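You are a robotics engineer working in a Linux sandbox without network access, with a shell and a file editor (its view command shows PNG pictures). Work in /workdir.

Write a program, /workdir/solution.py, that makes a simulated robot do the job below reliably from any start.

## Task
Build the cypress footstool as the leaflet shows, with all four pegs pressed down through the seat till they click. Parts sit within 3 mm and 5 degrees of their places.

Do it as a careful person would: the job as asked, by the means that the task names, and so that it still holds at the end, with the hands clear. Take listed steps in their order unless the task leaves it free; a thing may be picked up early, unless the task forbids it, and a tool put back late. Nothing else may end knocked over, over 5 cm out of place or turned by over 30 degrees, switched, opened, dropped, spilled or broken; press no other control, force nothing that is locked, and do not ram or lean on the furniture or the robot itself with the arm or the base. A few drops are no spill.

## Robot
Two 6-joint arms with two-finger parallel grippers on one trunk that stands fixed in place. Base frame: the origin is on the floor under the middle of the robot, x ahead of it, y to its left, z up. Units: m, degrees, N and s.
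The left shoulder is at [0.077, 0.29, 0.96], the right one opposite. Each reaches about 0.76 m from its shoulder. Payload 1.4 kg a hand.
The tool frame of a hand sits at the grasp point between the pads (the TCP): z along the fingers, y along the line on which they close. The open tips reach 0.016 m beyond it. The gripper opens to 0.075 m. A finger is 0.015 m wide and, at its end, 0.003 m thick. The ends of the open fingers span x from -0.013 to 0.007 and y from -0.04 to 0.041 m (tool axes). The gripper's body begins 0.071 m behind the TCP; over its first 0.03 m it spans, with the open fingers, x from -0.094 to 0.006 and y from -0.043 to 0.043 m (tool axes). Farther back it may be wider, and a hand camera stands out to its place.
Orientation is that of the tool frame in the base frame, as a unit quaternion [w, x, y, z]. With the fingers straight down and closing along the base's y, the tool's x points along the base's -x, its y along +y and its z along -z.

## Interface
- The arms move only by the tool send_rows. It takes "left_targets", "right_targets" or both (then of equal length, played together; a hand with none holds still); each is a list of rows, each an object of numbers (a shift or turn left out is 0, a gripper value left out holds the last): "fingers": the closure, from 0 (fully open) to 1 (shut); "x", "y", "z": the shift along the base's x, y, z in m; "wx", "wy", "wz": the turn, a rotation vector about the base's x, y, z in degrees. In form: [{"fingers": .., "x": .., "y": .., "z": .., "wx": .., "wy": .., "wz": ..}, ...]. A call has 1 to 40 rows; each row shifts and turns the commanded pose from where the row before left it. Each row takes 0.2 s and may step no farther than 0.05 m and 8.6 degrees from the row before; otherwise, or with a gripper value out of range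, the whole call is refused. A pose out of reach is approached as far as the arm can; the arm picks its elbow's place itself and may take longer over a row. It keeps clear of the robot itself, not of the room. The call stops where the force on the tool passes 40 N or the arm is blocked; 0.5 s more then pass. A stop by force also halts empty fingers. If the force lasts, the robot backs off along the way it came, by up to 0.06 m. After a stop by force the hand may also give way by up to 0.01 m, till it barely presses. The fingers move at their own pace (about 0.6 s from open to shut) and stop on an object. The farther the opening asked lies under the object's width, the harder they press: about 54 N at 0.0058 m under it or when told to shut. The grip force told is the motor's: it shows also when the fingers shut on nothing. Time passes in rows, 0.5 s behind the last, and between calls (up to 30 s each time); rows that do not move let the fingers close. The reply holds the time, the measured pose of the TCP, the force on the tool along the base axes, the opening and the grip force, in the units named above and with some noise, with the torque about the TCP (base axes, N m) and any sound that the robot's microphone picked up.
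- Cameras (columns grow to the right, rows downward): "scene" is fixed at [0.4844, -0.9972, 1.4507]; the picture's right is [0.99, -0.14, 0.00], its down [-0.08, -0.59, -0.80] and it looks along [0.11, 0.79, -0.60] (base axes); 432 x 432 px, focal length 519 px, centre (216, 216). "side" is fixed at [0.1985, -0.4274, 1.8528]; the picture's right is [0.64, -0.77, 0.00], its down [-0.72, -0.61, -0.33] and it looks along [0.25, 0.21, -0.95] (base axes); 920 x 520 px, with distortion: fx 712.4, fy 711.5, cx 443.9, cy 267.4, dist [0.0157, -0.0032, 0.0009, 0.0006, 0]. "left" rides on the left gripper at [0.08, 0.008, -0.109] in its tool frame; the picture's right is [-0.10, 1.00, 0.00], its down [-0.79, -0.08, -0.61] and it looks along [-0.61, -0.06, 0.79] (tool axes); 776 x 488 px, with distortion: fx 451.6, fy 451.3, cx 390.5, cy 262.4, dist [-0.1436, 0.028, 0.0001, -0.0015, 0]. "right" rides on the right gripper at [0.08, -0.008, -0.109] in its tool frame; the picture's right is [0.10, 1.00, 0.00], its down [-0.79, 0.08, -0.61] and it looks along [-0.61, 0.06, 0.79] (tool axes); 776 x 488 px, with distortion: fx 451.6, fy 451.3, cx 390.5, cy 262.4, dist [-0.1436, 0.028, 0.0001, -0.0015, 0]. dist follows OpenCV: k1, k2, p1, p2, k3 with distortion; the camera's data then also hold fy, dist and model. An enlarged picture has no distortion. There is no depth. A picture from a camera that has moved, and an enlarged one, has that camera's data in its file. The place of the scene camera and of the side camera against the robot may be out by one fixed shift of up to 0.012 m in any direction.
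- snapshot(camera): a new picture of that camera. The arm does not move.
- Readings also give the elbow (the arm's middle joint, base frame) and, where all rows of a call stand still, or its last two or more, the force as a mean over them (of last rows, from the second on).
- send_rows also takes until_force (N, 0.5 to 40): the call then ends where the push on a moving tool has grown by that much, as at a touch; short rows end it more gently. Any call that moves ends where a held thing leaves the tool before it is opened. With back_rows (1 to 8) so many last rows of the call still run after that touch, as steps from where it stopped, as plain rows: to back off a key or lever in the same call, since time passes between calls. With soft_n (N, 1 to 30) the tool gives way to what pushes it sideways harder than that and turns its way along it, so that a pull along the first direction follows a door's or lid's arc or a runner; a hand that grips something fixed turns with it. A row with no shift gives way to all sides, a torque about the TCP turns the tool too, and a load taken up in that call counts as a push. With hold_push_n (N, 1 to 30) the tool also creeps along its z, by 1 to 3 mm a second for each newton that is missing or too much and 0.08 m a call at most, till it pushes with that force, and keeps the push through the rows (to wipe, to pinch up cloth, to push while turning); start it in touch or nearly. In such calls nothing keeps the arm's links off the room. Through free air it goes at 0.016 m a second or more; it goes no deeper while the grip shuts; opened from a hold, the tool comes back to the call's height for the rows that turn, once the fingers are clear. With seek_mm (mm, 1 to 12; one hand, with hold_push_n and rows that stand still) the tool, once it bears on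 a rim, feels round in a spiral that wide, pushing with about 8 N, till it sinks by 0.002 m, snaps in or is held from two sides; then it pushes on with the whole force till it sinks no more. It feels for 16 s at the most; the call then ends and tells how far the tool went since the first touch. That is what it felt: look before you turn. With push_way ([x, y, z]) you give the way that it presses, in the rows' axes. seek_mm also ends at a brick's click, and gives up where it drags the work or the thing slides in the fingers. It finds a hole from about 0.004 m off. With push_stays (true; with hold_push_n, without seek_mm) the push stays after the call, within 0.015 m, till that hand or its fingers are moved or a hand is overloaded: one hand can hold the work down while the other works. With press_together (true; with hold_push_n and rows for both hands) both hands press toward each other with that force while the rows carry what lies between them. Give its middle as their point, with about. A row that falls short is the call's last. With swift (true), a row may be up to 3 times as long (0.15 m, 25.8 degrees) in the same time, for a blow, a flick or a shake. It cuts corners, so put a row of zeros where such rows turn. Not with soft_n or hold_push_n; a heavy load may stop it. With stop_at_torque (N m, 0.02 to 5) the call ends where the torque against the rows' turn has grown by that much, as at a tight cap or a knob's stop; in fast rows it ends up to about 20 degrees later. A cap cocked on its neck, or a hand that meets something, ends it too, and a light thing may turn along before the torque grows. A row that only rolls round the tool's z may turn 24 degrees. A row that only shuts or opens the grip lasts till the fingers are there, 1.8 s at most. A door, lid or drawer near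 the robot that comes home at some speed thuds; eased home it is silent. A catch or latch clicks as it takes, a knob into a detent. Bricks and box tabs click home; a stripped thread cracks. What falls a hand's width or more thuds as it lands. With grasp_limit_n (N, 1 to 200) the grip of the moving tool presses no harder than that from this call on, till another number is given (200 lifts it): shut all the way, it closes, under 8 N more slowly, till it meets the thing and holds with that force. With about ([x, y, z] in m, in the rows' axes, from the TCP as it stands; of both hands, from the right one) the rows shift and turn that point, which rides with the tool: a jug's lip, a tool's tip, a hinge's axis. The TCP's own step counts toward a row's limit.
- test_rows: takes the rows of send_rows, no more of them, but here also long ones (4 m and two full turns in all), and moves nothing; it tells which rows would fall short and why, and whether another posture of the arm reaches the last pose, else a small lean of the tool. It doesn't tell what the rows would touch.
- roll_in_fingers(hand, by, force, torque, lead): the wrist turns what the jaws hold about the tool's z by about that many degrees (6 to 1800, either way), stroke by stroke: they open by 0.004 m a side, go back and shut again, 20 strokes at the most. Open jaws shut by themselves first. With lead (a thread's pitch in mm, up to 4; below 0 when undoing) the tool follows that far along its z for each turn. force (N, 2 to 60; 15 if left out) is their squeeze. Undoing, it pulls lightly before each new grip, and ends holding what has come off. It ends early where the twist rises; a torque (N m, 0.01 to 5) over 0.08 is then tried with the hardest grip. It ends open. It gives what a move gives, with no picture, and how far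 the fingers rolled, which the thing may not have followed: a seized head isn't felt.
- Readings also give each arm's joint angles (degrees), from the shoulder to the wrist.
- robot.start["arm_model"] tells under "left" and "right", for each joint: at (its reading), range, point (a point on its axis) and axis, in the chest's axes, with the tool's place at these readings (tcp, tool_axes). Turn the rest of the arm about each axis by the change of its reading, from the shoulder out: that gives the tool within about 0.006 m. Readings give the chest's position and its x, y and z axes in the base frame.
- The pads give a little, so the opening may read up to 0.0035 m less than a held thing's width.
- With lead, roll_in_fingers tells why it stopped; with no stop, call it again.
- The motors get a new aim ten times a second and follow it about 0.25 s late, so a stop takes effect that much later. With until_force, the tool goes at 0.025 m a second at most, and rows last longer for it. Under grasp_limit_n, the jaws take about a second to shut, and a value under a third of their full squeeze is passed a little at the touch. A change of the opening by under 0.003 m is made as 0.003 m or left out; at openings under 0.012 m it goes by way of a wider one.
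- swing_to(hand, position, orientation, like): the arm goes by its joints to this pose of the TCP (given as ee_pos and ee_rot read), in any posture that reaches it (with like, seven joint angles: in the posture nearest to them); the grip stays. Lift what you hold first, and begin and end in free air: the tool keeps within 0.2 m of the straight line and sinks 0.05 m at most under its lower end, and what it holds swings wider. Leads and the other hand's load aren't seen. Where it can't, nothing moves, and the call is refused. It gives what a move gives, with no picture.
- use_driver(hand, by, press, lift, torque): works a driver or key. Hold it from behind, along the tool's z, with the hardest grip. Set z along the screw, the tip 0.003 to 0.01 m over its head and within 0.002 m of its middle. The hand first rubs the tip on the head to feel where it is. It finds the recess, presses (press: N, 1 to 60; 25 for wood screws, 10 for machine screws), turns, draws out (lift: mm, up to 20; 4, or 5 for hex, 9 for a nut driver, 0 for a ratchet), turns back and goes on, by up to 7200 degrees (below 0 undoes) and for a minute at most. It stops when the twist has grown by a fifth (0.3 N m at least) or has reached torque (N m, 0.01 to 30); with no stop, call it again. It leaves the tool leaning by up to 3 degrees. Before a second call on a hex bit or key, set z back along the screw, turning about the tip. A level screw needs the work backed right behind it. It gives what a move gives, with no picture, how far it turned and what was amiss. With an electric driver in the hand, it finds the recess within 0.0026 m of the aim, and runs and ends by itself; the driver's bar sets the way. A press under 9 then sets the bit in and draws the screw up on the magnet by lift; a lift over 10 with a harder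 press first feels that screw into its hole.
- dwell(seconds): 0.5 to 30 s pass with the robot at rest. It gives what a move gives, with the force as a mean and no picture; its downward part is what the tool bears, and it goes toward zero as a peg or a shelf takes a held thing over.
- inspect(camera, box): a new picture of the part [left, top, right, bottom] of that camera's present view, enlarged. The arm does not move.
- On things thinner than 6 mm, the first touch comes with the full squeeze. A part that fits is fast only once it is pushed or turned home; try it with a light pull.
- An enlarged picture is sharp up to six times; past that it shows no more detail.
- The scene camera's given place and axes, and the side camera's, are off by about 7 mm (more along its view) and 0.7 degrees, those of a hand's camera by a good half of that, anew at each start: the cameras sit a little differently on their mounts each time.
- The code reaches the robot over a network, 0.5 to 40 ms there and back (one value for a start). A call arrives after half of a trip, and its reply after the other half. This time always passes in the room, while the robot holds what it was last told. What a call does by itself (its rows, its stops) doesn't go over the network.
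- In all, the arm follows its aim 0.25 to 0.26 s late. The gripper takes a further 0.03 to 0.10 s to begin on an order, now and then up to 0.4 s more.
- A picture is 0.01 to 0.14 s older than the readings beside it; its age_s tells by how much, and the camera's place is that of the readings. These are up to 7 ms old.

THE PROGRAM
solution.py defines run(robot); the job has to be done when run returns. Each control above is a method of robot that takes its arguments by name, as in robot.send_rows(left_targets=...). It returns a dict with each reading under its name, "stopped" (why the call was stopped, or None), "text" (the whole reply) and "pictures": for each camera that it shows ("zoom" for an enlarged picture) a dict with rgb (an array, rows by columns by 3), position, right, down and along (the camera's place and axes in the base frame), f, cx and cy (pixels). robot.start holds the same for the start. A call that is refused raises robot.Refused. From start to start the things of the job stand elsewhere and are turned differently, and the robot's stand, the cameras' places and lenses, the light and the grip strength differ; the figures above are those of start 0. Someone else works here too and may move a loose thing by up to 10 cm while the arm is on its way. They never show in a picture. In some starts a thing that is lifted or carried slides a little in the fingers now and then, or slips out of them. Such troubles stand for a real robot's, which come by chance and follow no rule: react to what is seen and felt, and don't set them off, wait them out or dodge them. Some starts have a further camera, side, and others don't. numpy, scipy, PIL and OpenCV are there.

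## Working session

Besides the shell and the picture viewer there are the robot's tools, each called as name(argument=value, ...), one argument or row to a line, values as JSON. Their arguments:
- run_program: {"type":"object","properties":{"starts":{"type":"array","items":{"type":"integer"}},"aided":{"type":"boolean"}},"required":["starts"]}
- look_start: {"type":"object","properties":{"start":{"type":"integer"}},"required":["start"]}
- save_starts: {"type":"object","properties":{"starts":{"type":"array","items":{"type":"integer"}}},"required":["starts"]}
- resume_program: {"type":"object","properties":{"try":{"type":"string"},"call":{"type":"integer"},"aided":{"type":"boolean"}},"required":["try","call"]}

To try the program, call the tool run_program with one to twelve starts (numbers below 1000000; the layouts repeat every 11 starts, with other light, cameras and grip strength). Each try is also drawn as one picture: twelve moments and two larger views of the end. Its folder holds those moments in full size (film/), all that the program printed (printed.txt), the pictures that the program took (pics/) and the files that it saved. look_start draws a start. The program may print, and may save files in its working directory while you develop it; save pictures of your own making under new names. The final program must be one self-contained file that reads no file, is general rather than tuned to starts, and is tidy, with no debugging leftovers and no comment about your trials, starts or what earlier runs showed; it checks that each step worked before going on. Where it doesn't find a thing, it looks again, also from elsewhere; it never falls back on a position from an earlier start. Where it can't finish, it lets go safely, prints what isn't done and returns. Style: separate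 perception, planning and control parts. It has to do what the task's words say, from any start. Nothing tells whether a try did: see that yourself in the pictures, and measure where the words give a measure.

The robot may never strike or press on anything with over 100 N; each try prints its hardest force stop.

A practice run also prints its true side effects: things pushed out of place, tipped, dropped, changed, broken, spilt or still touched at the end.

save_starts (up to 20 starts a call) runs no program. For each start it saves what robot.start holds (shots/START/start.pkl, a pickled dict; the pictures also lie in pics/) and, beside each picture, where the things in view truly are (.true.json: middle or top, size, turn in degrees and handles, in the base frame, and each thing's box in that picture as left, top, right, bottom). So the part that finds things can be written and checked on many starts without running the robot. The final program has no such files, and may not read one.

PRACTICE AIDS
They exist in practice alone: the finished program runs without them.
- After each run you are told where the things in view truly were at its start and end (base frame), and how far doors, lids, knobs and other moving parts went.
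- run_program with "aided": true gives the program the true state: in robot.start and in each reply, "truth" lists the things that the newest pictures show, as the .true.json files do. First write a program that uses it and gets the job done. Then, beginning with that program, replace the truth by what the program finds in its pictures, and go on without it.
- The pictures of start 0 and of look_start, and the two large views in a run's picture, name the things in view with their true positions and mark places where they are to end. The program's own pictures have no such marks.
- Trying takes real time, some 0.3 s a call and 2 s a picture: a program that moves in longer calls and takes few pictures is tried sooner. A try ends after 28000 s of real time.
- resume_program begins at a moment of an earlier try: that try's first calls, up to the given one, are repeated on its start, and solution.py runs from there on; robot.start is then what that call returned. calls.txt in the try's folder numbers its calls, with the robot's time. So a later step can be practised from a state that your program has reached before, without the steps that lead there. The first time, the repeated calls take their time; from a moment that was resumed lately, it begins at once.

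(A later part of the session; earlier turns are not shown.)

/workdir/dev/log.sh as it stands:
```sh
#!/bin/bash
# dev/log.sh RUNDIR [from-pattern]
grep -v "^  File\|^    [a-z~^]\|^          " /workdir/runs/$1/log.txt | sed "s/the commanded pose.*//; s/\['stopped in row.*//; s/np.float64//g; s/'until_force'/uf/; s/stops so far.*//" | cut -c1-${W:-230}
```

```bash
cd /workdir; cat src/g2_moves.py
```

```text
# ======================================================================================
# Planning, second part: where to build, and which hand takes what where.
# A layout maps bodies to poses; a site is the pose of the finished stool.
# ======================================================================================

STOOL_ROOM = Shape([(STOOL.low, STOOL.high)])
PEG_STARTED = 0.011  # how deep a peg is put into its hole before it is let go
PEG_POSES = np.array([upright(0, 0, PEG_LONG / 2 - PEG_STARTED, yaw) @ pose(turn(X, flip)) for yaw in range(0, 360, 15) for flip in (0, 180)])
LEG_FIT, PART_FIT = (0.0014, 0.8), (0.0025, 2.0)  # m and degrees by which the second leg and other boards may be off
LIFT = 0.022
RISE = {LEG: LIFT, RAIL: 0.064, SEAT: 0.03, PEG: 0.028}  # how far above its place in the stool a part is first brought
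LEAST_CLEARANCE, EASY_CLEARANCE = 0.001, 0.012
HAND_OVER = 1.2  # the cost of putting a thing down and taking it again


@dataclass
class Step:
    """A part that still has to go into the stool, with the places (in the stool's frame) that would do."""

    body: Body
    places: list

    def goals(self, site):
        """Pairs of a place's number and a pose of the part there."""
        ways = PEG_POSES if self.body.shape is PEG else [np.eye(4), HALF_TURN]
        return [(k, site @ place @ way) for k, place in enumerate(self.places) for way in ways]


@dataclass
class Move:
    """One arm takes a body to a goal: into the stool if place is given, else to a spot on the table."""

    arm: Arm
    body: Body
    grip: Grip
    goal: np.ndarray
    cost: float
    place: np.ndarray = None

    def tools(self):
        return [self.grip.hover(self.body.pose), self.grip.hover(self.goal), self.goal @ self.grip.tool]


@dataclass
class Drag:
    """One arm hooks its shut fingers into a slot of the seat and draws it over the table."""

    arm: Arm
    body: Body
    hook: np.ndarray  # the tool in the seat's frame
    pull: np.ndarray  # in the seat's frame
    goal: np.ndarray
    cost: float

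    def tools(self):
        return [self.body.pose @ self.hook, self.goal @ self.hook]


@dataclass
class Press:
    """One arm pushes a peg home with its shut fingers."""

    arm: Arm
    body: Body
    rotation: np.ndarray
    tip: np.ndarray  # the point of the tool that bears on the peg


class NoPlan(Exception):
    pass


def standing(layout, *without):
    return [(body.shape, where) for body, where in layout.items() if body not in without]


def stretches(poses):
    """How far out each arm, the left and the right, has to reach to some poses."""
    return np.array([np.hypot(poses[..., 0, 3] - SWING_AXIS[0], poses[..., 1, 3] - side * SWING_AXIS[1]) for side in SIDES.values()])


def crowding(clearance):
    return np.inf if clearance < LEAST_CLEARANCE else 0.5 * max(0.0, 1 - clearance / EASY_CLEARANCE)


@cache
def grip_tables(shape):
    grips = GRIPS[shape]
    return (np.array([grip.tool for grip in grips]), np.array([grip.hover(np.eye(4)) for grip in grips]),
            np.array([grip.cost for grip in grips]))


def grip_reach(arm, shape, poses, rise):
    """For each pose of a part and each grip, the cost of reaching it there, over it and lifted."""
    tools, hovers, _ = grip_tables(shape)
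    poses = np.asarray(poses)
    costs = np.full((len(poses), len(tools)), np.inf)
    at, grip = np.nonzero(poses[:, 2, :3] @ tools[:, :3, 2].T < -0.6)
    worst = np.zeros(len(at))
    for frames, lift in ((tools, rise), (hovers, 0.0), (tools, 0.0)):
        reached = poses[at] @ frames[grip]
        reached[:, 2, 3] += lift
        worst = np.maximum(worst, reach_costs(arm, reached))
        at, grip, worst = (column[np.isfinite(worst)] for column in (at, grip, worst))
    costs[at, grip] = worst
    return costs


def grip_crowding(arm, grip, where, obstacles):
    return crowding(arm_clearance(arm, [where @ grip.tool, grip.hover(where)], grip.opening, obstacles))


def cheapest(costs, extra, tries=60):
    """The index and sum for which costs plus a slowly computed extra is least; (None, infinity) if there is none."""
    best, least = None, np.inf
    for flat in np.argsort(costs, axis=None)[:tries]:
        index = np.unravel_index(flat, costs.shape)
        if costs[index] >= least:
            break
        total = costs[index] + extra(*index)
        if total < least:
            best, least = index, total
    return best, least


def footprints(shape, poses):
    """Points over the outline of a part, on the table, for each of its poses."""
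    poses, shares = np.asarray(poses), np.linspace(0, 1, 12)[:, None]
    loops = shape.corners[[[0, 1, 3, 2, 0], [0, 1, 5, 4, 0], [0, 2, 6, 4, 0]]]
    outlines = np.array([np.vstack([a + shares * (b - a) for a, b in zip(loop, loop[1:])]) for loop in loops])
    points = spread_over(poses, outlines[np.abs(poses[:, 2, :3]).argmax(1)])
    points[..., 2] = TABLE + 0.004
    return points


def floor_gaps(shape, poses, obstacles):
    """How far a part at each pose stands from the nearest of the obstacles."""
    poses = np.asarray(poses)
    gaps = clearances(footprints(shape, poses), obstacles).min(1)
    for other, where in obstacles:
        if other is PEG:
            local = np.einsum("nij,ni->nj", poses[:, :3, :3], where[:3, 3] - poses[:, :3, 3])
            gaps[((local > shape.low - 0.01) & (local < shape.high + 0.01)).all(1)] = 0
    return gaps


class Planner:
    def __init__(self, arms, table):
        self.arms, self.table = arms, table
        self.spots = {}

    def _edge_costs(self, x, height):
        """What it costs to hold a peg this high and this near to the table's edge, where it would be lost if it slipped."""
        return 2.5 * self.table.brink(x, height)

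    def _site_costs(self, sites):
        """The cost of holes that lie near the table's edge, or too far out for a hand to press from straight above."""
        holes = sites[:, None] @ HOLE_PLACES
        return (12 * (stretches(holes).min(0) - 0.48).clip(0) + self._edge_costs(holes[..., 0, 3], STOOL.high[2])).sum(1)

    def choose_site(self, layout, parts):
        """The site that needs the fewest and easiest moves, and the legs in the order in which to place them."""
        legs, rail, seat, pegs = parts
        grid = itertools.product(np.arange(0.3, 0.58, 0.02), np.arange(-0.4, 0.41, 0.025), range(0, 180, 15))
        sites = [upright(x, y, TABLE, yaw) for x, y, yaw in grid]
        sites += [layout[leg] @ place for leg in legs if layout[leg][2, 2] > 0.99 for place in LEG_PLACES]
        sites = np.array(sites)
        fixtures = [(body.shape, where) for body, where in layout.items() if body.shape not in GRIPS]
        sites = sites[self.table.holds(footprints(STOOL, sites), 0.005) & (floor_gaps(STOOL, sites, fixtures) > 0.015)]
        ranked = self._rank(layout, parts, sites)
        outcomes = []
        for site, order in ranked[:30]:
            steps = [Step(leg, [place]) for leg, place in order] + [Step(rail, [RAIL_PLACE]), Step(seat, [SEAT_PLACE])]
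            steps = [step for step in steps if not is_at(layout[step.body], site @ step.places[0], *LEG_FIT)]
            try:
                moves = list(self.plan(layout, site, steps + [Step(peg, HOLE_PLACES) for peg in pegs]))
            except NoPlan:
                continue
            outcomes.append((sum(move.cost for move in moves) + self._site_costs(site[None])[0], site, order))
            if len(outcomes) == 5:
                break
        if not outcomes:
            raise NoPlan("there is no place to build that the arms can serve")
        return min(outcomes, key=lambda outcome: outcome[0])[1:]

    def _rank(self, layout, parts, sites):
        """Sites that differ from each other, with the legs' places, by a rough cost that looks at reach alone."""
        legs, rail, seat, pegs = parts
        holes = np.stack([[grip_reach(arm, PEG, (sites[:, None] @ hole @ PEG_POSES[::2]).reshape(-1, 4, 4), RISE[PEG])
                           .reshape(len(sites), -1).min(1) for arm in self.arms] for hole in HOLE_PLACES])
        served = np.isfinite(holes.min(1)).all(0)
        sites, holes = sites[served], holes[..., served]
        if len(sites) == 0:
            return []
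        takes = [[self._taking(arm, layout, peg, slanted=True).min() for arm in self.arms] for peg in pegs]
        takes = np.minimum(takes, HAND_OVER + 0.2)
        costs = self._site_costs(sites)
        costs += np.min([sum((holes[k] + take[:, None]).min(0) for k, take in zip(order, takes))
                        for order in itertools.permutations(range(4), len(pegs))], 0)

        def rough(body, place):
            takes = np.array([self._taking(arm, layout, body) for arm in self.arms])
            puts = np.array([np.minimum(*[grip_reach(arm, body.shape, sites @ place @ way, RISE[body.shape])
                                          for way in (np.eye(4), HALF_TURN)]) for arm in self.arms])
            puts = puts + grip_tables(body.shape)[2]
            cost = np.minimum((puts + takes[:, None]).min((0, 2)), puts.min((0, 2)) + min(takes.min(), 1.0) + HAND_OVER) + 1
            return np.where([is_at(layout[body], site @ place, *LEG_FIT) for site in sites] if body in legs else False, 0, cost)

        by_leg = np.array([[rough(leg, place) for place in LEG_PLACES] for leg in legs])
        pairings = np.array([by_leg[0, 0] + by_leg[1, 1], by_leg[0, 1] + by_leg[1, 0]])
        costs += pairings.min(0) + rough(rail, RAIL_PLACE) + rough(seat, SEAT_PLACE)
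        for body in [rail, seat, *pegs]:
            costs += HAND_OVER * (floor_gaps(STOOL, sites, [(body.shape, layout[body])]) < 0.015)
        ranked = []
        for k in np.argsort(costs):
            if not np.isfinite(costs[k]) or len(ranked) == 30:
                break
            if all(norm(sites[k, :2, 3] - site[:2, 3]) > 0.035 or abs(wrap(yaw_of(sites[k]) - yaw_of(site), 180)) > 20 for site, _ in ranked):
                order = list(zip(legs, LEG_PLACES[::-1] if pairings[:, k].argmin() else LEG_PLACES))
                ranked.append((sites[k], sorted(order, key=lambda pair: norm((layout[pair[0]] - sites[k] @ pair[1])[:2, 3]))))
        return ranked

    def plan(self, layout, site, steps):
        """Yields the moves that finish the stool: first those that make room, then the steps in their order."""
        layout, steps = dict(layout), list(steps)
        for k, step in enumerate(steps):
            if self._in_the_way(layout, site, step.body, steps[:k]):
                yield from self._done(layout, self._set_aside(layout, site, step, steps[:k]))
        while steps:
            choices = [(step, self._direct(layout, site, step)) for step in (steps if steps[0].body.shape is PEG else steps[:1])]
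            for step, move in sorted(choices, key=lambda pair: pair[1].cost if pair[1] else np.inf):
                moves, trial = [], dict(layout)
                for _ in range(3):
                    cost = move.cost if move else np.inf
                    if cost < 1.4 + HAND_OVER or not (detour := self._detour(trial, site, step, [], cost)):
                        break
                    moves += self._done(trial, detour)
                    move = self._direct(trial, site, step)
                if move:
                    break
            else:
                raise NoPlan(f"no hand can bring the {NAMES[step.body.shape]} to its place")
            yield from self._done(layout, moves + [move])
            steps = [Step(other.body, [place for place in other.places if place is not move.place]) for other in steps if other is not step]

    def handiest_turn(self, layout, peg):
        """A peg on end is the same from all sides: its pose, turned so that a hand takes it most easily."""
        options = [layout[peg] @ pose(turn(Z, yaw)) for yaw in range(0, 360, 20)]
        return min(options, key=lambda where: min(self._taking(arm, {**layout, peg: where}, peg).min() for arm in self.arms))

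    def uncover(self, layout, stool, step):
        """A slide of the stool over the table, to where a peg that lies under it or against it can be put in."""
        where, others = layout[stool], standing(layout, stool, step.body)
        takes = np.array([self._taking(arm, layout, stool) for arm in self.arms]) + grip_tables(STOOL)[2]
        for length, way in itertools.product((0.03, 0.06, 0.09, 0.13), (90, 270, 60, 120, 240, 300, 0, 180)):
            swept = np.array([where @ shift(*turn(Z, way)[:, 0] * length * share) for share in np.linspace(0.1, 1, 10)])
            costs = takes + [grip_reach(arm, STOOL, swept[4::5], LIFT).max(0) for arm in self.arms]
            brushed = clearances(step.body.corners, [(STOOL, passed) for passed in swept[2:]]).min() < 0.001
            if np.isinf(costs).all() or brushed or floor_gaps(STOOL, swept, others).min() < 0.005 \
                    or not self.table.holds(footprints(STOOL, swept[-1:]), 0.02)[0]:
                continue
            goal, moved = swept[-1], {**layout, stool: swept[-1]}
            try:
                *_, last = self.plan(moved, goal, [step])
                self.plan_press(moved, step.body, goal @ last.place)
            except NoPlan:
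                continue
            best, cost = cheapest(costs, lambda arm, grip: grip_crowding(self.arms[arm], GRIPS[STOOL][grip], goal, others))
            if best:
                return Move(self.arms[best[0]], stool, GRIPS[STOOL][best[1]], goal, cost)
        raise NoPlan("a peg lies where no hand can take it")

    def plan_press(self, layout, peg, hole):
        """The way to press a peg home that is the most upright and loads the wrist the least."""
        options = []
        for arm, facing, lean in itertools.product(self.arms, range(0, 360, 15), (0, 6, 12, 18, 24, 30, -8)):
            rotation, tip = pointing(facing, lean), np.array([0.0045 * np.clip(lean / 10, -1, 1), 0, FINGER_REACH])
            tools = np.array([pose(rotation, carry(hole, Z * height) - rotation @ tip) for height in (0.0, PEG_LONG)])
            cost = reach_costs(arm, tools).max() + abs(lean) / 40
            if np.isfinite(cost):
                joints = arm.solve(tools[0])
                cost += norm(joint_give(arm.hand, joints, tip, -4 * Z)[3:]) + np.abs(joints - arm.joints).sum() / 900
            options.append((cost, tools, Press(arm, peg, rotation, tip)))
        obstacles = standing(layout, peg)
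        best, _ = cheapest(np.array([option[0] for option in options]),
                           lambda k: crowding(arm_clearance(options[k][2].arm, raised(options[k][1], 0.016), 0.0, obstacles)))
        if best is None:
            raise NoPlan("no hand can press a peg home")
        return options[best[0]][2]

    @staticmethod
    def _done(layout, moves):
        for move in moves:
            yield move
            layout[move.body] = move.goal

    @staticmethod
    def _built(site, steps):
        """The parts that these steps will have added to the stool."""
        return [(step.body.shape, site @ step.places[0]) for step in steps if step.body.shape is not PEG]

    def _in_the_way(self, layout, site, body, earlier):
        """Whether a body lies where earlier steps put their parts, or could not be taken once they have."""
        built = self._built(site, earlier)
        if not built:
            return False
        shadows = [(shape, pose(where[:3, :3], (*where[:2, 3], TABLE))) for shape, where in built]
        if floor_gaps(body.shape, [layout[body]], shadows)[0] < 0.008:
            return True
        later = {other: where for other, where in layout.items() if other.shape not in GRIPS or other is body}
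        return all(np.isinf(self._taking(arm, later, body, built)).all() for arm in self.arms) and \
            any(np.isfinite(self._taking(arm, later, body)).any() for arm in self.arms)

    def _taking(self, arm, layout, body, more=(), slanted=False):
        """For each grip, the cost of taking a body from where it is."""
        grips, where = GRIPS[body.shape], layout[body]
        costs = grip_reach(arm, body.shape, [where], LIFT)[0]
        obstacles = standing(layout, body) + list(more)
        if body.shape is PEG and where[2, 3] > TABLE + PEG_THICK:
            where = raised(where, 0.008)
        for k in np.flatnonzero(np.isfinite(costs)):
            upends = abs(grips[k].tool[2, 2]) > 0.6
            costs[k] += grip_crowding(arm, grips[k], where, obstacles) if upends or not slanted else np.inf
        return costs

    @staticmethod
    def _putting(arm, site, step, obstacles):
        """For each grip, the cost of putting a part into the stool."""
        shape, goals = step.body.shape, [goal for _, goal in step.goals(site)]
        return [cheapest(costs, lambda goal: grip_crowding(arm, grip, goals[goal], obstacles), 12)[1]
                for grip, costs in zip(GRIPS[shape], grip_reach(arm, shape, goals, RISE[shape]).T)]

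    def _direct(self, layout, site, step):
        """The best move that takes a part straight into the stool, if there is one. Holes that are hard for the other hand go first."""
        body, grips = step.body, GRIPS[step.body.shape]
        numbers, goals = zip(*step.goals(site))
        obstacles = standing(layout, body)
        puts = np.array([grip_reach(arm, body.shape, goals, RISE[body.shape]) for arm in self.arms])
        takes = np.array([self._taking(arm, layout, body) if np.isfinite(put).any() else put[0] for arm, put in zip(self.arms, puts)])
        costs = puts + takes[:, None] + grip_tables(body.shape)[2] + 1
        urgency = 6 * (body.shape is PEG) * (stretches(np.array(goals))[::-1] - 0.45).clip(0)
        best, cost = cheapest(costs - urgency[..., None],
                              lambda arm, goal, grip: grip_crowding(self.arms[arm], grips[grip], goals[goal], obstacles))
        return best and Move(self.arms[best[0]], body, grips[best[2]], goals[best[1]], cost + urgency[best[:2]], step.places[numbers[best[1]]])

    def _set_aside(self, layout, site, step, earlier):
        moves = self._detour(layout, site, step, self._built(site, earlier), np.inf)
        if not moves:
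            raise NoPlan(f"the {NAMES[step.body.shape]} cannot be moved out of the way")
        return moves

    def _spots(self, shape, fallen):
        """Poses on the table at which a part may be put down, and what each grip costs each arm there."""
        if (shape, fallen) not in self.spots:
            rests = [turn(Y, 90)] if shape is PEG else [np.eye(3)]
            if fallen:
                rests += [rotation for rest in FALLEN[shape] for rotation in (rest[:3, :3], rest[:3, :3].T)]
            rests = [shift(*-(rest @ shape.middle) * [1, 1, 0]) @ levelled(shape, pose(rest)) for rest in rests]
            grid = itertools.product(np.arange(0.28, 0.62, 0.025), np.arange(-0.45, 0.46, 0.03 + 0.015 * fallen), range(0, 360, 20))
            spots = (np.array([upright(x, y, 0, yaw) for x, y, yaw in grid])[:, None] @ np.array(rests)).reshape(-1, 4, 4)
            spots = spots[self.table.holds(footprints(shape, spots), 0.03 if shape is PEG else 0.01)]
            self.spots[shape, fallen] = spots, np.array([grip_reach(arm, shape, spots, LIFT) for arm in self.arms])
        return self.spots[shape, fallen]

    def _detour(self, layout, site, step, built, limit):
        """Moves that leave a part where a hand can take it straight into the stool, once these parts are built."""
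        body, grips = step.body, GRIPS[step.body.shape]
        grip_costs = grip_tables(body.shape)[2]
        takes = np.array([self._taking(arm, layout, body) for arm in self.arms]) + grip_costs / 2
        if body.shape is SEAT and np.isinf(takes).all():
            return self._draw_near(layout, site, step, built)
        others = standing(layout, body)
        puts = np.array([self._putting(arm, site, step, built or others) for arm in self.arms]) + grip_costs
        fallen = bool(body.shape is not PEG and layout[body][2, 2] < 0.9)
        spots, reach = self._spots(body.shape, fallen)
        usable = np.flatnonzero(np.isfinite(reach + takes[:, None]).any((0, 2)) & np.isfinite(reach + puts[:, None]).any((0, 2)) | fallen)
        gaps = floor_gaps(body.shape, spots[usable], others + built + [(STOOL_ROOM, site)])
        spots, reach, gaps = spots[usable[gaps > 0.015]], reach[:, usable[gaps > 0.015]], gaps[gaps > 0.015]
        if len(spots) == 0:
            return []
        for _ in range(2 * fallen):
            onward = (reach + puts[:, None]).min((0, 2)) + HAND_OVER
            puts = np.minimum(puts, (reach + onward[:, None]).min(1) + grip_costs / 2)
        downs, ups = reach + takes[:, None], 2 * reach + puts[:, None]
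        for options, obstacles in ((ups, others + built), (downs, others)):
            spot, grip = np.nonzero(np.isfinite(options).any(0))
            blocked = clearances(spread_over(spots[spot] @ grip_tables(body.shape)[0][grip], HAND_CORNERS), obstacles).min(1) < 0.012
            options[:, spot[blocked], grip[blocked]] = np.inf
        costs = downs.min((0, 2)) + ups.min((0, 2)) + 12 * np.maximum(0.045 - gaps, 0)
        costs += 0.5 * np.linalg.norm(spots[:, :2, 3] - layout[body][:2, 3], axis=1)
        costs += (body.shape is PEG) * self._edge_costs(spots[:, 0, 3] - PEG_LONG / 2, 0.06)
        chosen = {}

        def crowding_at(spot):
            extra = 0
            for options, obstacles, weight in ((ups, others + built, 2), (downs, others, 1)):
                chosen[spot], cost = cheapest(options[:, spot], lambda arm, k: weight * grip_crowding(self.arms[arm], grips[k], spots[spot], obstacles), 6)
                extra += cost - options[:, spot].min()
                if np.isinf(extra):
                    break
            return extra

        best, cost = cheapest(costs, crowding_at, 40)
        if best is None or cost + HAND_OVER + 1 >= limit:
            return []
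        arm, grip = chosen[best[0]]
        return [Move(self.arms[arm], body, grips[grip], spots[best[0]], HAND_OVER + downs[arm, best[0], grip])]

    def _draw_near(self, layout, site, step, built):
        """Moves that drag the seat to where it can be gripped, after taking away the pegs that lie in its way."""
        seat, where = step.body, layout[step.body]
        options = []
        for arm, (hook, way) in itertools.product(self.arms, seat_hooks()):
            for length in (0.06, 0.09, 0.12, 0.15):
                goal = where @ shift(*way * length)
                tools = np.array([where @ hook, shift(z=0.03) @ where @ hook, goal @ hook, shift(z=0.03) @ goal @ hook])
                options.append((reach_costs(arm, tools).max() + 3 * length - hook[2, 2], arm, hook, way * length, goal))
        for cost, arm, hook, pull, goal in sorted((option for option in options if np.isfinite(option[0])), key=lambda option: option[0]):
            if (grip_reach(arm, SEAT, [goal], LIFT)[0] + grip_tables(SEAT)[2]).min() > 0.75:
                continue
            swept = [(SEAT, between(where, goal, share)) for share in (0.35, 0.7, 1.0)]
            blocking = [body for body in layout if body is not seat and floor_gaps(body.shape, [layout[body]], swept)[0] < 0.006]
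            if any(body.shape is not PEG for body in blocking) or floor_gaps(SEAT, [goal], built)[0] < 0.02:
                continue
            if arm_clearance(arm, [where @ hook, goal @ hook], 0.0, standing(layout, seat)) < EASY_CLEARANCE:
                continue
            moves, cleared = [], dict(layout)
            for peg in blocking:
                moves += self._detour(cleared, site, Step(peg, HOLE_PLACES), [(STOOL_ROOM, site), *swept], np.inf)
                cleared.update({move.body: move.goal for move in moves})
            if len(moves) == len(blocking):
                return moves + [Drag(arm, seat, hook, pull, goal, cost)]
        return []


@cache
def seat_hooks():
    """Poses of shut fingers in a slot of the seat, each with a way in which they can draw it."""
    hooks = []
    skin, room = hand_skin(0.0)
    slants = [(lean, 0) for lean in (0, 15, 30, 40)] + [(0, side * roll) for roll in (15, 30, 40) for side in (-1, 1)]
    for side, facing, (lean, roll) in itertools.product((-1, 1), range(0, 360, 30), slants):
        rotation = pointing(facing, lean, roll)
        tips = skin @ rotation.T
        tips = tips[tips[:, 2] < tips[:, 2].min() + 0.015]
        middle = (tips.min(0) + tips.max(0)) / 2
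        for x, way in ((0.0, side * Y), (-0.02, -X), (0.02, X)):
            hook = pose(rotation, (x - middle[0], side * (SLOT_INNER + SLOT_OUTER) / 2 - middle[1], SEAT_THICK - 0.012 - tips[:, 2].min()))
            if rotation[:, 2] @ way < 0.1 and (clearances(carry(hook, skin), [(SEAT, np.eye(4))]) >= room).all():
                hooks.append((hook, way))
    return hooks
```

```bash
cd /workdir; cat src/h_control.py src/e_find.py; cat dev/debug.py; cat dev/off.py
```

```text
# ======================================================================================
# Control, first part: moving an arm.
# ======================================================================================

ROWS_PER_CALL = 40
PUSH_STEP, BLOCKED, HARDEST_PUSH = 5.0, 20.0, 34.0  # N


class Mishap(Exception):
    """A step did not go as planned; the job looks round and plans again."""


class Dropped(Mishap):
    def __init__(self, body):
        super().__init__(f"the {NAMES[body.shape]} slipped out of the fingers")
        self.body = body


def eased(poses, longest, widest):
    """Poses along a finely given path, one a row, setting off and arriving gently."""
    efforts = [max(step / longest, spin / widest) for step, spin in itertools.starmap(distance, zip(poses, poses[1:]))]
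    done = np.r_[0, np.cumsum(efforts)]
    speeds = np.ones(math.ceil(done[-1] + 1.8))
    speeds[[1, -2]] = 0.75
    speeds[[0, -1]] = 0.35
    places = np.interp(np.cumsum(speeds) / speeds.sum() * done[-1], done, np.arange(len(poses)))
    return [between(poses[k], poses[k + 1], place - k) for place, k in zip(places, np.minimum(places.astype(int), len(poses) - 2))]


class Mover:
    """Turns true poses of a tool into rows, and keeps the arm's readings up to date."""

    def __init__(self, robot):
        self.robot = robot

    def send(self, arm, readings, opening=None, origin=None, **options):
        """Plays tool poses, given as they will be read; origin is the last one played, if the tool was held off it."""
        rows = [dict(zip(("x", "y", "z", "wx", "wy", "wz"), np.concatenate(difference(*pair)).tolist()))
                for pair in zip([arm.reading if origin is None else origin, *readings], readings)]
        if opening is not None:
            rows[0]["fingers"] = float(np.clip(1 - opening / FULL_OPENING, 0, 1))
        for first in range(0, len(rows), ROWS_PER_CALL):
            try:
                reply = self.robot.send_rows(**{arm.hand + "_targets": rows[first:first + ROWS_PER_CALL]}, **options)
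            except self.robot.Refused as refusal:
                raise Mishap(f"a move was refused: {refusal}") from refusal
            arm.read(reply)
            if reply["stopped"]:
                break
        if arm.load is not None and ("left the tool" in (reply["stopped"] or "") or arm.opening < arm.grip.width - 0.007):
            body, arm.load = arm.load, None
            raise Dropped(body)
        if "out of reach" in reply["text"] and distance(arm.reading, readings[-1])[0] > 0.004:
            arm.failures.append(solve_joints(arm.hand, readings[-1]))
            raise Mishap(f"the {arm.hand} arm fell short of its aim")
        return reply

    def set_opening(self, arm, opening, **options):
        return self.send(arm, [arm.reading], opening, **options)

    def follow(self, arm, corners, opening=None):
        """Goes through these joint readings in free air."""
        pace = (0.045, 8.0) if arm.load is None else (0.022, 6.5)
        readings = [reading for pair in zip([arm.joints, *corners], corners) for reading in eased(tool_pose(arm.hand, np.linspace(*pair, 25)), *pace)]
        reply = self.send(arm, readings, opening)
        if reply["stopped"] or distance(arm.reading, readings[-1])[0] > 0.02:
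            raise Mishap(f"the {arm.hand} arm did not arrive: {reply['stopped']}")

    def reading_for(self, arm, tool):
        joints = arm.solve(tool)
        if joint_room(joints) < -5:
            arm.failures.append(arm.joints)
            raise Mishap(f"the {arm.hand} arm cannot reach its aim")
        return tool_pose(arm.hand, joints)

    def slide(self, arm, tool, step=0.015, opening=None, **options):
        """Goes straight to a true pose; gives the reply."""
        goal = self.reading_for(arm, tool)
        length, angle = distance(arm.reading, goal)
        count = math.ceil(max(length / step, angle / 5, 1))
        return self.send(arm, [between(arm.reading, goal, (k + 1) / count) for k in range(count)], opening, **options)

    def settle(self, arm, tool, within, points=np.zeros((1, 3)), tries=4):
        """Goes straight through free air, and corrects till some points of the tool are read this near to their aims."""
        for k in range(tries):
            wary = {"until_force": BLOCKED} if arm.tool.pose[2, 3] - tool[2, 3] > 0.015 else {}
            reply = self.slide(arm, between(arm.tool.pose, tool, 0.6 if k else 1.0), **wary)
            if reply["stopped"]:
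                raise Mishap(f"the {arm.hand} arm was stopped: {reply['stopped']}")
            if miss(arm.tool.pose, tool, points) < within:
                break

    def push_down(self, arm, tip, deepest):
        """Pushes straight down with a point of the tool, a little harder each time, till it clicks or goes no further.

        The soft joints would let the tip skid, so they are sent further by as much as they give. Tells whether it clicked.
        """
        start, sent, idle_force = arm.tool.pose, arm.reading, arm.force[2]
        force, clicked = 0.0, False

        def loaded(force):
            joints = arm.solve(raised(start, arm.tool.pose[2, 3] - start[2, 3]))
            return tool_pose(arm.hand, joints + joint_give(arm.hand, joints, tip, -force * Z))

        def bear(force):
            wanted = loaded(force)
            rows = math.ceil(distance(sent, wanted)[0] / 0.004) + 1
            return wanted, self.send(arm, [between(sent, wanted, (k + 1) / rows) for k in range(rows)] + [wanted] * 2, origin=sent)

        skid = norm((carry(loaded(PUSH_STEP), tip) - carry(loaded(0.0), tip))[:2])
        step = PUSH_STEP * np.clip(0.002 / max(skid, 1e-6), 0.5, 1)
        for _ in range(40):
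            force = min(force, max(arm.force[2] - idle_force, 0) + 0.4 * step) + step
            sent, reply = bear(force)
            home, clicked = clicked, clicked or any(sound in str(reply.get("heard")) for sound in ("click", "snap"))
            strayed = norm((carry(arm.tool.pose, tip) - carry(start, tip))[:2]) > 0.005
            if reply["stopped"]:
                return clicked
            if home or strayed or force > HARDEST_PUSH or arm.tool.pose[2, 3] < start[2, 3] - deepest:
                break
        bear(0.0)
        return clicked

    def lower(self, arm, depth, force, step=0.001):
        """Goes straight down till it meets this force; gives the reply."""
        return self.slide(arm, raised(arm.tool.pose, -depth), step, until_force=force)
# ======================================================================================
# Perception, second part: searching whole pictures.
# ======================================================================================

SEARCH_LOW, SEARCH_HIGH = np.array([0.2, -0.66]), np.array([0.86, 0.66])


class LevelMap:
    """A view laid onto a level plane; rows run along x and columns along y."""

    def __init__(self, view, height, cell=0.002):
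        self.cell = cell
        x, y = np.meshgrid(*[np.arange(low, high, cell) for low, high in zip(SEARCH_LOW, SEARCH_HIGH)], indexing="ij")
        self.pixels, depths = view.project(np.stack([x, y, np.full_like(x, height)], -1))
        self.shown = view.shows(self.pixels.reshape(-1, 2)).reshape(x.shape) & (depths > 0.02)
        self.blur = max(0.3, 0.4 * cell * view.f / np.median(depths[self.shown])) if self.shown.any() else 1.0

    def read(self, image):
        return sample(cv2.GaussianBlur(image, (0, 0), self.blur), self.pixels)

    def places(self, cells):
        return SEARCH_LOW + np.asarray(cells) * self.cell


def top_face_guesses(view, shape, rest, count):
    """Likely poses of a part that rests on the table in a given way, from the outline of its bright upper face."""
    points, faces, across = carry(rest, shape.points), shape.normals @ rest[:3, :3].T, shape.across @ rest[:3, :3].T
    height = points[:, 2].max()
    edge, face = np.nonzero((faces[..., 2] > 0.99) & (points[:, 2:] > height - 0.001))
    points, inward = points[edge, :2], unit(across[edge, face, :2])
    level = LevelMap(view, TABLE + height, 0.003)
    brightness = np.log(level.read(view.grey) + 25)
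    slope = cv2.Sobel(brightness, cv2.CV_32F, 0, 1) / 8 + 1j * cv2.Sobel(brightness, cv2.CV_32F, 1, 0) / 8
    slope *= level.shown / np.maximum(np.abs(slope), 0.07)
    slope = cv2.GaussianBlur(slope.real.copy(), (0, 0), 1.0) + 1j * cv2.GaussianBlur(slope.imag.copy(), (0, 0), 1.0)
    size = [fft.next_fast_len(count + int(shape.radius / level.cell)) for count in slope.shape]
    spectrum = fft.fft2(slope.astype(np.complex64), size)
    best, best_yaw = np.full(slope.shape, -1.0), np.zeros(slope.shape)
    for yaw in range(0, 180 if abs(rest[2, 2]) > 0.9 else 360, 3):
        matrix = turn(Z, yaw)[:2, :2]
        stencil = np.zeros(size, np.complex64)
        np.add.at(stencil, tuple(np.rint(points @ matrix.T / level.cell).astype(int).T), inward @ matrix.T @ [1, 1j] / len(points))
        score = fft.ifft2(spectrum * fft.fft2(stencil).conj()).real[:slope.shape[0], :slope.shape[1]]
        best_yaw[score > best] = yaw
        best = np.maximum(best, score)
    peaks = np.argwhere((best == cv2.dilate(best, np.ones((9, 9)))) & (best > 0.12))
    peaks = sorted(peaks, key=lambda cell: -best[tuple(cell)])[:count]
    return [upright(*level.places(cell), TABLE, best_yaw[tuple(cell)]) @ rest for cell in peaks]


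def peg_guesses(view, floor):
    """Poses of pegs, lying or on end, that would explain the red patches of about their size."""
    level = LevelMap(view, floor + PEG_THICK / 2, 0.0012)
    red = level.read(view.red)
    around = cv2.medianBlur(cv2.resize(red, None, fx=0.25, fy=0.25).clip(0, 255).astype(np.uint8), 21)
    excess = (red - cv2.resize(around, red.shape[::-1])) * level.shown
    count, labels, stats, _ = cv2.connectedComponentsWithStats((excess > 32).astype(np.uint8))
    guesses = []
    for label in range(1, count):
        left, top, wide, high, area = stats[label]
        if not 0.00015 < area * level.cell ** 2 < 0.003:
            continue
        window = np.s_[top:top + high, left:left + wide]
        patch = excess[window] * (labels[window] == label)
        strength = np.percentile(patch[patch > 0], 80)
        places = level.places(np.argwhere(patch > 0.55 * strength) + [top, left])
        spreads, axes = np.linalg.eigh(np.cov(places.T))
        thick, long = np.sqrt(12 * spreads.clip(0))
        if strength > 48 and 0.006 < thick < 0.028 and 0.018 < long < 0.1:
            lying = lying_peg(*places.mean(0), heading(axes[:, 1]), floor)
            ray = view.pose[:3, 3] - lying[:3, 3]
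            guesses += [lying] * int(long < 0.058) + [shift(*lying[:3, 3] + ray / ray[2] * (PEG_LONG - PEG_THICK) / 2)]
    return guesses


@dataclass
class Table:
    """The part of the table top that is known to be there."""

    low: np.ndarray
    high: np.ndarray

    def brink(self, x, height):
        """About how likely a thing that falls from this height is to scatter over the near edge."""
        return np.exp(-np.maximum(x - self.low[0], 0) / (0.017 + 0.3 * height))

    def holds(self, points, margin):
        return ((points[..., :2] > self.low + margin) & (points[..., :2] < self.high - margin)).all((-1, -2))


def find_table(views, bodies):
    """The table reaches as far as things stand on it, and toward the robot up to the first long step in colour."""
    corners = np.vstack([body.corners for body in bodies])[:, :2]
    low, high = corners.min(0), corners.max(0)
    steps = []
    for view in views:
        level = LevelMap(view, TABLE)
        first, last = np.rint((np.array([low[1], high[1]]) - SEARCH_LOW[1]) / level.cell).astype(int).clip(0)
        colours, shown = np.log(level.read(view.rgb.astype(np.float32)) + 15)[:, first:last], level.shown[:, first:last]
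        tints = np.dstack([colours.mean(2), 2 * (colours[..., 0] - colours[..., 2])])
        change = np.linalg.norm(tints[6:] - tints[:-6], axis=2)
        steps.append(np.where(shown[6:] & shown[:-6], change > 0.14, np.nan))
    steps = np.hstack(steps)
    seen = np.isfinite(steps).sum(1)
    is_edge = (np.nansum(steps, 1) > 0.55 * seen) | (seen < 60)
    places = level.places(np.arange(len(steps))[:, None] + 3)[:, 0]
    low[0] = min(low[0], max(places[is_edge & (places < low[0] + 0.004)], default=low[0]))
    return Table(low, high)


def find_leaflet(views, table):
    """A body that fills the room of the white card at the back of the table; None if no card shows."""
    votes = []
    for view in views:
        level = LevelMap(view, TABLE, 0.005)
        red, _, blue = cv2.split(level.read(view.rgb.astype(np.float32)))
        places = level.places(np.moveaxis(np.indices(red.shape), 0, -1))
        bare = level.shown & table.holds(places[:, :, None], 0)
        if bare.sum() > 1000:
            white = (blue > 1.9 * np.median(blue[bare])) & (blue / (red + 1) > 1.35 * np.median(blue[bare] / (red[bare] + 1)))
            white = cv2.morphologyEx((white & level.shown).astype(np.uint8), cv2.MORPH_CLOSE, np.ones((11, 11)))
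            votes.append(np.where(level.shown, 2.0 * white - 1, 0))
    card = (sum(votes) > 0) & (places[..., 0] > table.high[0] - 0.12) & (places[..., 1] < table.high[1])
    count, labels, stats, _ = cv2.connectedComponentsWithStats(cv2.morphologyEx(card.astype(np.uint8), cv2.MORPH_OPEN, np.ones((3, 9))))
    if count < 2 or stats[1:, cv2.CC_STAT_AREA].max() < 300:
        return None
    points = places[labels == 1 + stats[1:, cv2.CC_STAT_AREA].argmax()]
    yaw = max(range(-30, 31, 2), key=lambda yaw: ((along := points @ turn(Z, yaw)[:2, 0]) < along.min() + 0.02).sum())
    local = points @ turn(Z, yaw)[:2, :2]
    front = local[:, 0].min() - 0.004
    sides = local[local[:, 0] < front + 0.04, 1]
    boxes = [[(front + 0.035 * k, sides.min() - 0.01, 0), (front + 0.25, sides.max() + 0.01, 0.06 * (k + 1))] for k in range(4)]
    return Body(Leaflet(boxes), upright(0, 0, TABLE, yaw))
# ---- development harness: logs, checkpoints; never part of the final program
import pickle, io, os, time, traceback
SHARED = dict(LEG=LEG, RAIL=RAIL, SEAT=SEAT, BLOCK=BLOCK, PEG=PEG, STOOL=STOOL)
PLACES = LEG_PLACES + HOLE_PLACES + [RAIL_PLACE, SEAT_PLACE]
class Dbg: call = 0; job = None; log = None; truth = None; clock = 0; shot = {}
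def say(*a):
    if Dbg.log: print(*a, file=Dbg.log, flush=True)
    else: print(*a)
def f_(v, k=1, d=1): return '[' + ' '.join('%.*f' % (d, x * k) for x in v) + ']'
def fp(T): return '%s y%.1f t%.1f' % (f_(T[:3, 3], 1000), yaw_of(T), angle_between(T[:3, 2], Z))
def plain(o, memo):
    """Object graph -> plain data, so that it loads under changed code."""
    if isinstance(o, Spy): return ('robot',)
    for k, v in SHARED.items():
        if o is v: return ('shape', k)
    for k, v in enumerate(PLACES):
        if o is v: return ('place', k)
    if isinstance(o, Planner): return ('planner',)
    if isinstance(o, (list, set, tuple)): return (type(o).__name__, [plain(x, memo) for x in o])
    if isinstance(o, dict): return ('dict', [(plain(k, memo), plain(v, memo)) for k, v in o.items()])
    if globals().get(type(o).__name__) is type(o) and hasattr(o, '__dict__'):
        if id(o) in memo: return ('ref', id(o))
        memo[id(o)] = o
        return ('obj', id(o), type(o).__name__, [(k, plain(v, memo)) for k, v in vars(o).items()])
    return ('val', o)
def unplain(p, robot, memo):
    k = p[0]
    if k == 'robot': return robot
    if k == 'shape': return SHARED[p[1]]
    if k == 'place': return PLACES[p[1]]
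    if k == 'planner': return None
    if k in ('list', 'set', 'tuple'): return {'list': list, 'set': set, 'tuple': tuple}[k](unplain(x, robot, memo) for x in p[1])
    if k == 'dict': return {unplain(a, robot, memo): unplain(b, robot, memo) for a, b in p[1]}
    if k == 'ref': return memo[p[1]]
    if k == 'obj':
        o = memo[p[1]] = object.__new__(globals()[p[2]])
        for name, v in p[3]: setattr(o, name, unplain(v, robot, memo))
        return o
    return p[1]
def save_state(name, extra=None):
    os.makedirs('ck', exist_ok=True)
    pickle.dump(plain((Dbg.job, extra), {}), open('ck/%s.pkl' % name, 'wb'))
def load_state(path, robot):
    job, extra = unplain(pickle.load(open(path, 'rb')), robot, {})
    for a in job.arms:
        if not hasattr(a, 'failures'): a.failures = a.barred
    if not hasattr(job, 'working'): job.working = None
    if job.eyes.leaflet: job.eyes.leaflet.shape.__class__ = Leaflet
    if job.eyes.table is not None: job.planner = Planner(job.arms, job.eyes.table)
    return job, extra
class Spy:
    def __init__(s, robot): s._r = robot; s.start = robot.start; s.Refused = robot.Refused
    def __getattr__(s, name):
        def call(**kw):
            r = getattr(s._r, name)(**kw); Dbg.call += 1; Dbg.clock = r.get('clock', Dbg.clock)
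            if 'truth' in r and r['pictures']: Dbg.truth = r['truth']
            for p in r['pictures'].values(): p['call'] = Dbg.call
            if name in ('snapshot', 'inspect'): return r
            hand = next((h for h in SIDES if h + '_targets' in kw), None); line = '%d %.0fs %s' % (Dbg.call, Dbg.clock, name)
            if hand:
                rows = kw[hand + '_targets']; tot = np.array([[w.get(k, 0) for k in ('x', 'y', 'z', 'wx', 'wy', 'wz')] for w in rows]).sum(0)
                arm = next(a for a in Dbg.job.arms if a.hand == hand); now = np.array(r[hand + '_ee_pos'])
                line = '%d %.0fs %s n%d cmd%s %.1fd got%s F%s w%.1f g%.0f %s' % (Dbg.call, Dbg.clock, hand[0], len(rows), f_(tot[:3], 1000), norm(tot[3:]), f_(now - arm.reading[:3, 3], 1000),
                        f_(r[hand + '_contact_force'], 1, 0), r[hand + '_width'] * 1000, r[hand + '_finger_force'], {k: v for k, v in kw.items() if 'targets' not in k} or '')
            known = ('clock', 'left_', 'right_', 'chest ', 'truth', 'left joints', 'right joints')
            more = [l for l in r['text'].splitlines() if not l.startswith(known + ('stopped',))]
            say('  ', line, 'STOP ' + str(r['stopped']).replace('the force on the tool changed by as much as was asked; the commanded pose now lies on the row\'s line, as far along as the tool got', 'touch')[8:] if r['stopped'] else '', ' | '.join(more)[:300], [k for k in r if not k.startswith(known) and k not in ('stopped', 'text', 'pictures')] or '')
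            return r
        return call
def truth_error(body):
    best = None
    for t in Dbg.truth or []:
        if NAMES[body.shape] in t['name']:
            d = body.middle - t['centre']
            if best is None or norm(d) < norm(best[0]): best = d, t
    return best
_view, _track = Eyes.view, Eyes.track
def view(self, camera, picture=None):
    picture = picture or self.picture(camera); v = _view(self, camera, picture); v.call = picture.get('call'); return v
def track(self, views, focus=(), *more, **kw):
    if Dbg.log: save_state('look%d' % Dbg.call, ([(v.camera, v.call) for v in views], list(focus), more, kw))
    before = {b: b.pose for b in self.bodies}; tools = [a.tool.pose for a in self.arms]; sig = {a: np.sqrt(np.diag(a.tool_doubt())[:3]) for a in self.arms}; t0 = time.process_time()
    out = _track(self, views, focus, *more, **kw)
    text = []
    for b, sup in out.items():
        share, n = sup.share, sup.counts.sum()
        if b not in focus and share > 0.7: continue
        d, a = difference(before[b], b.pose)
        text.append('%s%s %.2f/%d' % (NAMES[b.shape][0].upper() if b in focus else NAMES[b.shape][0], '*' * any(x.load is b for x in self.arms), share, n) + ('!' if b in focus and share >= SEEN and not sup.is_firm else '') + (' d%s %.1f' % (f_(d, 1000), norm(a)) if b in focus and len(focus) < 4 and norm(d) > 3e-4 else ''))
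    say(' look', Dbg.call, ''.join(v.camera.name[0] if v.camera.arm else v.camera.name[1] for v in views), '%.1fs' % (time.process_time() - t0), ' '.join(text), 'tool',
        *['%s%s %.1f s%s' % (a.hand[0], f_(difference(t, a.tool.pose)[0], 1000), distance(t, a.tool.pose)[1], f_(sig[a], 1000, 0)) for a, t in zip(self.arms, tools) if distance(t, a.tool.pose)[0] > 5e-4])
    return out
Eyes.view, Eyes.track = view, track
def traced(cls, name, describe=lambda *a, **k: ''):
    inner = getattr(cls, name)
    def outer(self, *a, **k):
        say(name, *[x.hand if isinstance(x, Arm) else NAMES[x.shape] + ' ' + fp(x.pose) if isinstance(x, Body) else '' for x in a], describe(self, *a, **k))
        return inner(self, *a, **k)
    setattr(cls, name, outer)
for _n in ('park', 'take', 'let_go', 'put_down', 'fit_in', 'press', 'drag', 'shove', 'withdraw'):
    if hasattr(Hands, _n): traced(Hands, _n)
for _n in ('survey', 'search'): traced(Job, _n)
_step, _review, _note = Job.step, Job.review, Job.note
def step(self):
    save_state('move%d' % Dbg.call); s = self.progress
    say('== step at call', Dbg.call, '%.0fs' % Dbg.clock, time.strftime('%H:%M:%S'))
    if Dbg.call >= globals().get('LAST_CALL', 1e9) or (s and len(s.built) >= globals().get('LAST_BUILT', 9)): raise SystemExit
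    return _step(self)
def review(self):
    try: _review(self)
    finally:
        s = self.progress
        if s:
            back = inverse(s.site); near = [(b, p) for b in self.eyes.bodies + [b for b in s.built if b not in self.eyes.bodies and not s.pressed] for sh, p in [(LEG, LEG_PLACES[0]), (LEG, LEG_PLACES[1]), (RAIL, RAIL_PLACE), (SEAT, SEAT_PLACE)] if b.shape is sh and norm(b.pose[:3, 3] - (s.site @ p)[:3, 3]) < 0.02]
            say('= site', fp(s.site), 'built', len(s.built), *[NAMES[b.shape] + fp(inverse(p) @ back @ facing_like(b.pose, s.site)) for b, p in near], {k: round(float(peg_depth(p, s.holes()[k])) * 1000, 1) for k, p in s.filling(self.eyes.all(PEG)).items()} or '', s.pressed or '', [NAMES[m] for m in self.eyes.missing()] or '')
def note(self, trouble):
    say('!! TROUBLE at', Dbg.call, trouble, '<', *[f.name for f in traceback.extract_tb(trouble.__traceback__)[2:] if f.name not in ('outer', 'step')])
    if self.troubles >= globals().get('LAST_TROUBLE', 99): raise SystemExit
    _note(self, trouble)
Job.step, Job.review, Job.note = step, review, note
_init = Job.__init__
def init(self, robot): Dbg.job = self; _init(self, robot)
Job.__init__ = init
_run = run
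def run(robot):
    Dbg.log = open('log.txt', 'w'); spy = Spy(robot); Dbg.call = 0
    try:
        if 'RESUME' in globals():
            Dbg.call = int(RESUME.rstrip('.pkl').split('move')[-1]); job, _ = load_state(RESUME, spy); Dbg.job = job
            globals().get('resumed', lambda job: None)(job); Job.__new__ = lambda cls, robot: job; Job.__init__ = lambda *a: None; _run(spy)
        else: _run(spy)
    except SystemExit: pass
    except Exception:
        say(traceback.format_exc()); print(traceback.format_exc()[-400:])
    print('calls', Dbg.call, 'clock', Dbg.clock)
"""Offline access to a run's checkpoints and pictures."""
from lib import *
def run(robot): pass
exec(compile(open('/workdir/dev/debug.py').read(),'debug.py','exec'),globals())
if not os.environ.get("SAY"): say=lambda *a: None
def pic(d,call):
    files=sorted((f for f in glob.glob(f'{d}/pics/*.json') if 'true' not in f and not f.split('/')[-1].startswith('000')),key=lambda f:int(f.split('/')[-1].split('_')[0]))
    calls=[int(l.split()[0]) for l in open(d+'/calls.txt') if l.split()[-1] in('snapshot','inspect')]
    f=files[calls.index(call)-len(calls)]; p=json.load(open(f)); p['rgb']=cv2.imread(f[:-5]+'.png')[:,:,::-1].copy(); p['call']=call; return p
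def rundir(s): 
    a,b=s.split(':'); return '/workdir/runs/%03d_start%s'%(int(a),b)
def looks(d): return sorted(int(f.split('look')[-1][:-4]) for f in glob.glob(d+'/ck/look*.pkl'))
def load_look(d,call):
    job,(vs,focus,more,kw)=load_state(f'{d}/ck/look{call}.pkl',None); Dbg.job=job; Dbg.call=call
    return job,[job.eyes.view(c,pic(d,k)) for c,k in vs],focus,more,kw
def drawn(view,bodies,width=None):
    im=view.rgb.copy(); im[view.usable==0]=(im[view.usable==0]*0.6+np.array([0,0,50])).astype(np.uint8)
    for b in bodies:
        s=sight(view,b,bodies)
        if s is None: continue
        find_edges(s,3*max(1,s.coarseness/1.2)); e=s.errors()
        for p,r,ee in zip(s.pixels,s.rising,e):
            col=(0,0,255) if r==0 else (0,220,0) if abs(ee)<s.coarseness else (255,0,0)
            cv2.circle(im,tuple(np.rint(p*16).astype(int).tolist()),30,col,-1,cv2.LINE_AA,4)
    return im if width is None else cv2.resize(im,None,fx=width/im.shape[1],fy=width/im.shape[1],interpolation=cv2.INTER_AREA)
if __name__=='__main__':
    d=rundir(sys.argv[1]); ims=[]; labels=[]
    for c in sys.argv[2:]:
        job,views,focus,more,kw=load_look(d,int(c)); job.eyes.track(views,focus,*more,**kw)
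        for v in views:
            im=drawn(v,job.eyes.bodies); k=min(int(os.environ.get('W',640))/im.shape[1],int(os.environ.get('W',640))*0.63/im.shape[0])
            ims.append(cv2.resize(im,None,fx=k,fy=k,interpolation=cv2.INTER_AREA)); labels.append('%s %s'%(v.call,v.camera.name))
    mosaic(ims,int(os.environ.get('C',2)),'/workdir/view/m1.png',labels)
```

```bash
cd /workdir; W=170 dev/log.sh 019_start49 | tail -60; ls runs/019_start49/ck | tail -40
```

```text
search 
park left    
   322 569s l n8 cmd[1.0 -7.7 -0.2] 45.4d got[0.0 -6.8 -0.4] F[0 0 1] w75.1 g0    
   323 571s r n8 cmd[180.6 144.5 -60.9] 28.5d got[181.1 144.1 -60.6] F[-2 -1 -0] w75.1 g0    
 look 324 r 0.3s b 0.41/95 p 0.00/27 p 0.00/10 tool r[1.7 2.1 1.9] 0.8 s[3 4 4]
park left    
   325 577s l n4 cmd[-0.4 0.3 -1.5] 12.6d got[-2.2 -0.4 -0.7] F[0 0 0] w75.1 g0    
   326 579s r n5 cmd[-93.4 10.1 -1.2] 24.6d got[-93.9 9.7 -1.4] F[1 1 -0] w75.1 g0    
 look 327 r 0.2s b 0.14/59 p 0.00/29 p 0.00/26 tool
park left    
   328 585s l n4 cmd[2.8 -1.9 1.1] 10.6d got[3.8 -1.2 0.5] F[-0 -1 -0] w75.1 g0    
   329 587s r n7 cmd[-51.0 -154.7 1.1] 34.2d got[-50.7 -154.6 1.7] F[-0 0 0] w75.1 g0    
 look 330 r 0.2s p 0.00/29 tool
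park left    
   331 593s l n3 cmd[-2.1 1.5 -0.5] 7.8d got[-2.6 0.5 -0.5] F[0 0 0] w75.1 g0    
   332 595s r n7 cmd[2.3 160.6 -0.3] 38.5d got[1.9 162.0 -0.2] F[0 -0 0] w75.1 g0    
 look 333 r 0.3s p 0.64/8 p 0.00/25 tool r[0.8 0.5 0.6] 0.5 s[3 3 3]
park right    
   334 601s r n10 cmd[-57.8 -79.2 59.8] 58.2d got[-56.6 -80.1 59.8] F[1 0 -0] w75.1 g0    
   335 605s l n15 cmd[64.8 -309.3 -53.8] 94.0d got[63.5 -308.6 -52.3] F[-1 1 0] w75.1 g0    
 look 336 l 0.3s p 0.00/17 tool l[0.0 -0.2 1.0] 0.5 s[4 3 4]
 look 336 l 0.6s p 0.00/18 R 0.22/159 tool
park right    
   337 612s r n4 cmd[-0.9 -0.5 1.5] 16.6d got[-1.6 -0.7 1.2] F[1 0 0] w75.1 g0    
   338 614s l n8 cmd[-3.1 241.6 1.4] 47.7d got[-2.5 242.0 -0.6] F[1 -1 0] w75.1 g0    
 look 339 l 0.3s  tool l[2.3 -1.6 0.0] 0.5 s[3 3 3]
 look 339 l 0.8s R 0.19/183 tool
park right    
   340 623s r n11 cmd[-23.8 -161.8 -1.3] 66.1d got[-24.0 -160.7 -0.8] F[1 1 -1] w75.1 g0    
   341 625s l n7 cmd[-5.4 148.5 2.8] 37.2d got[-5.0 149.2 3.1] F[-2 -1 0] w75.1 g0    
 look 342 l 0.2s  tool l[1.6 -1.8 0.5] 0.4 s[3 2 2]
 look 342 l 0.6s R 0.21/214 tool
park left    
   343 634s l n14 cmd[-55.5 -83.4 49.4] 91.4d got[-55.2 -83.6 48.9] F[1 0 2] w75.1 g0    
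   344 636s r n9 cmd[261.3 88.2 -59.3] 17.2d got[260.7 87.4 -58.5] F[-2 1 1] w75.1 g0    
 look 345 r 0.3s p 0.00/37 tool
park left    
   346 642s l n4 cmd[-0.1 1.5 -0.3] 9.9d got[-0.6 0.4 0.3] F[0 0 1] w75.1 g0    
   347 644s r n5 cmd[2.2 141.0 -0.8] 19.5d got[2.4 140.6 -1.4] F[1 0 0] w75.1 g0    
 look 348 r 0.3s p 0.00/34 tool
park right    
   349 653s r n9 cmd[-237.9 -67.9 121.5] 29.8d got[-238.1 -67.8 122.6] F[0 0 0] w75.1 g0    
   350 656s l n11 cmd[258.2 -203.5 -56.4] 35.5d got[257.5 -203.9 -53.9] F[-0 0 0] w75.1 g0    
 look 351 l 0.2s  tool l[5.8 -2.3 15.1] 2.9 s[3 4 5]
park right    
   352 664s r n5 cmd[-0.4 -0.0 -61.2] 17.8d got[0.2 0.1 -61.7] F[-0 1 0] w75.1 g0    
   353 666s l n6 cmd[-27.6 145.7 -15.2] 17.3d got[-27.9 146.4 -21.0] F[-1 0 -1] w75.1 g0    
 look 354 l 0.2s  tool l[-4.5 1.4 -5.1] 1.5 s[3 4 4]
park right    
   355 672s r n4 cmd[-1.0 -0.9 0.7] 11.8d got[-1.4 -1.3 -0.6] F[0 1 0] w75.1 g0    
   356 674s l n5 cmd[9.1 131.1 18.6] 19.5d got[10.1 130.8 21.0] F[2 -0 0] w75.1 g0    
 look 357 l 0.0s  tool
!! TROUBLE at 357 the leg is not to be seen < recover
withdraw left 
   358 680s l n3 cmd[0.4 0.1 40.0] 0.0d got[0.4 0.2 41.2] F[-2 -0 0] w75.1 g0    
park left   
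   359 682s l n8 cmd[-242.3 -64.8 14.4] 32.2d got[-241.9 -64.8 13.4] F[1 -0 -0] w75.1 g0    
withdraw right 
park right   
   360 684s r n5 cmd[19.5 -79.2 0.2] 23.6d got[19.9 -78.1 0.7] F[-0 1 -0] w75.1 g0    
look308.pkl
look31.pkl
look311.pkl
look314.pkl
look321.pkl
look324.pkl
look327.pkl
look330.pkl
look333.pkl
look336.pkl
look339.pkl
look34.pkl
look342.pkl
look345.pkl
look348.pkl
look351.pkl
look354.pkl
look357.pkl
look41.pkl
look46.pkl
look49.pkl
look52.pkl
look56.pkl
look64.pkl
look69.pkl
look7.pkl
look86.pkl
look89.pkl
look92.pkl
look95.pkl
move0.pkl
move114.pkl
move147.pkl
move163.pkl
move229.pkl
move25.pkl
move271.pkl
move314.pkl
move46.pkl
move86.pkl
```

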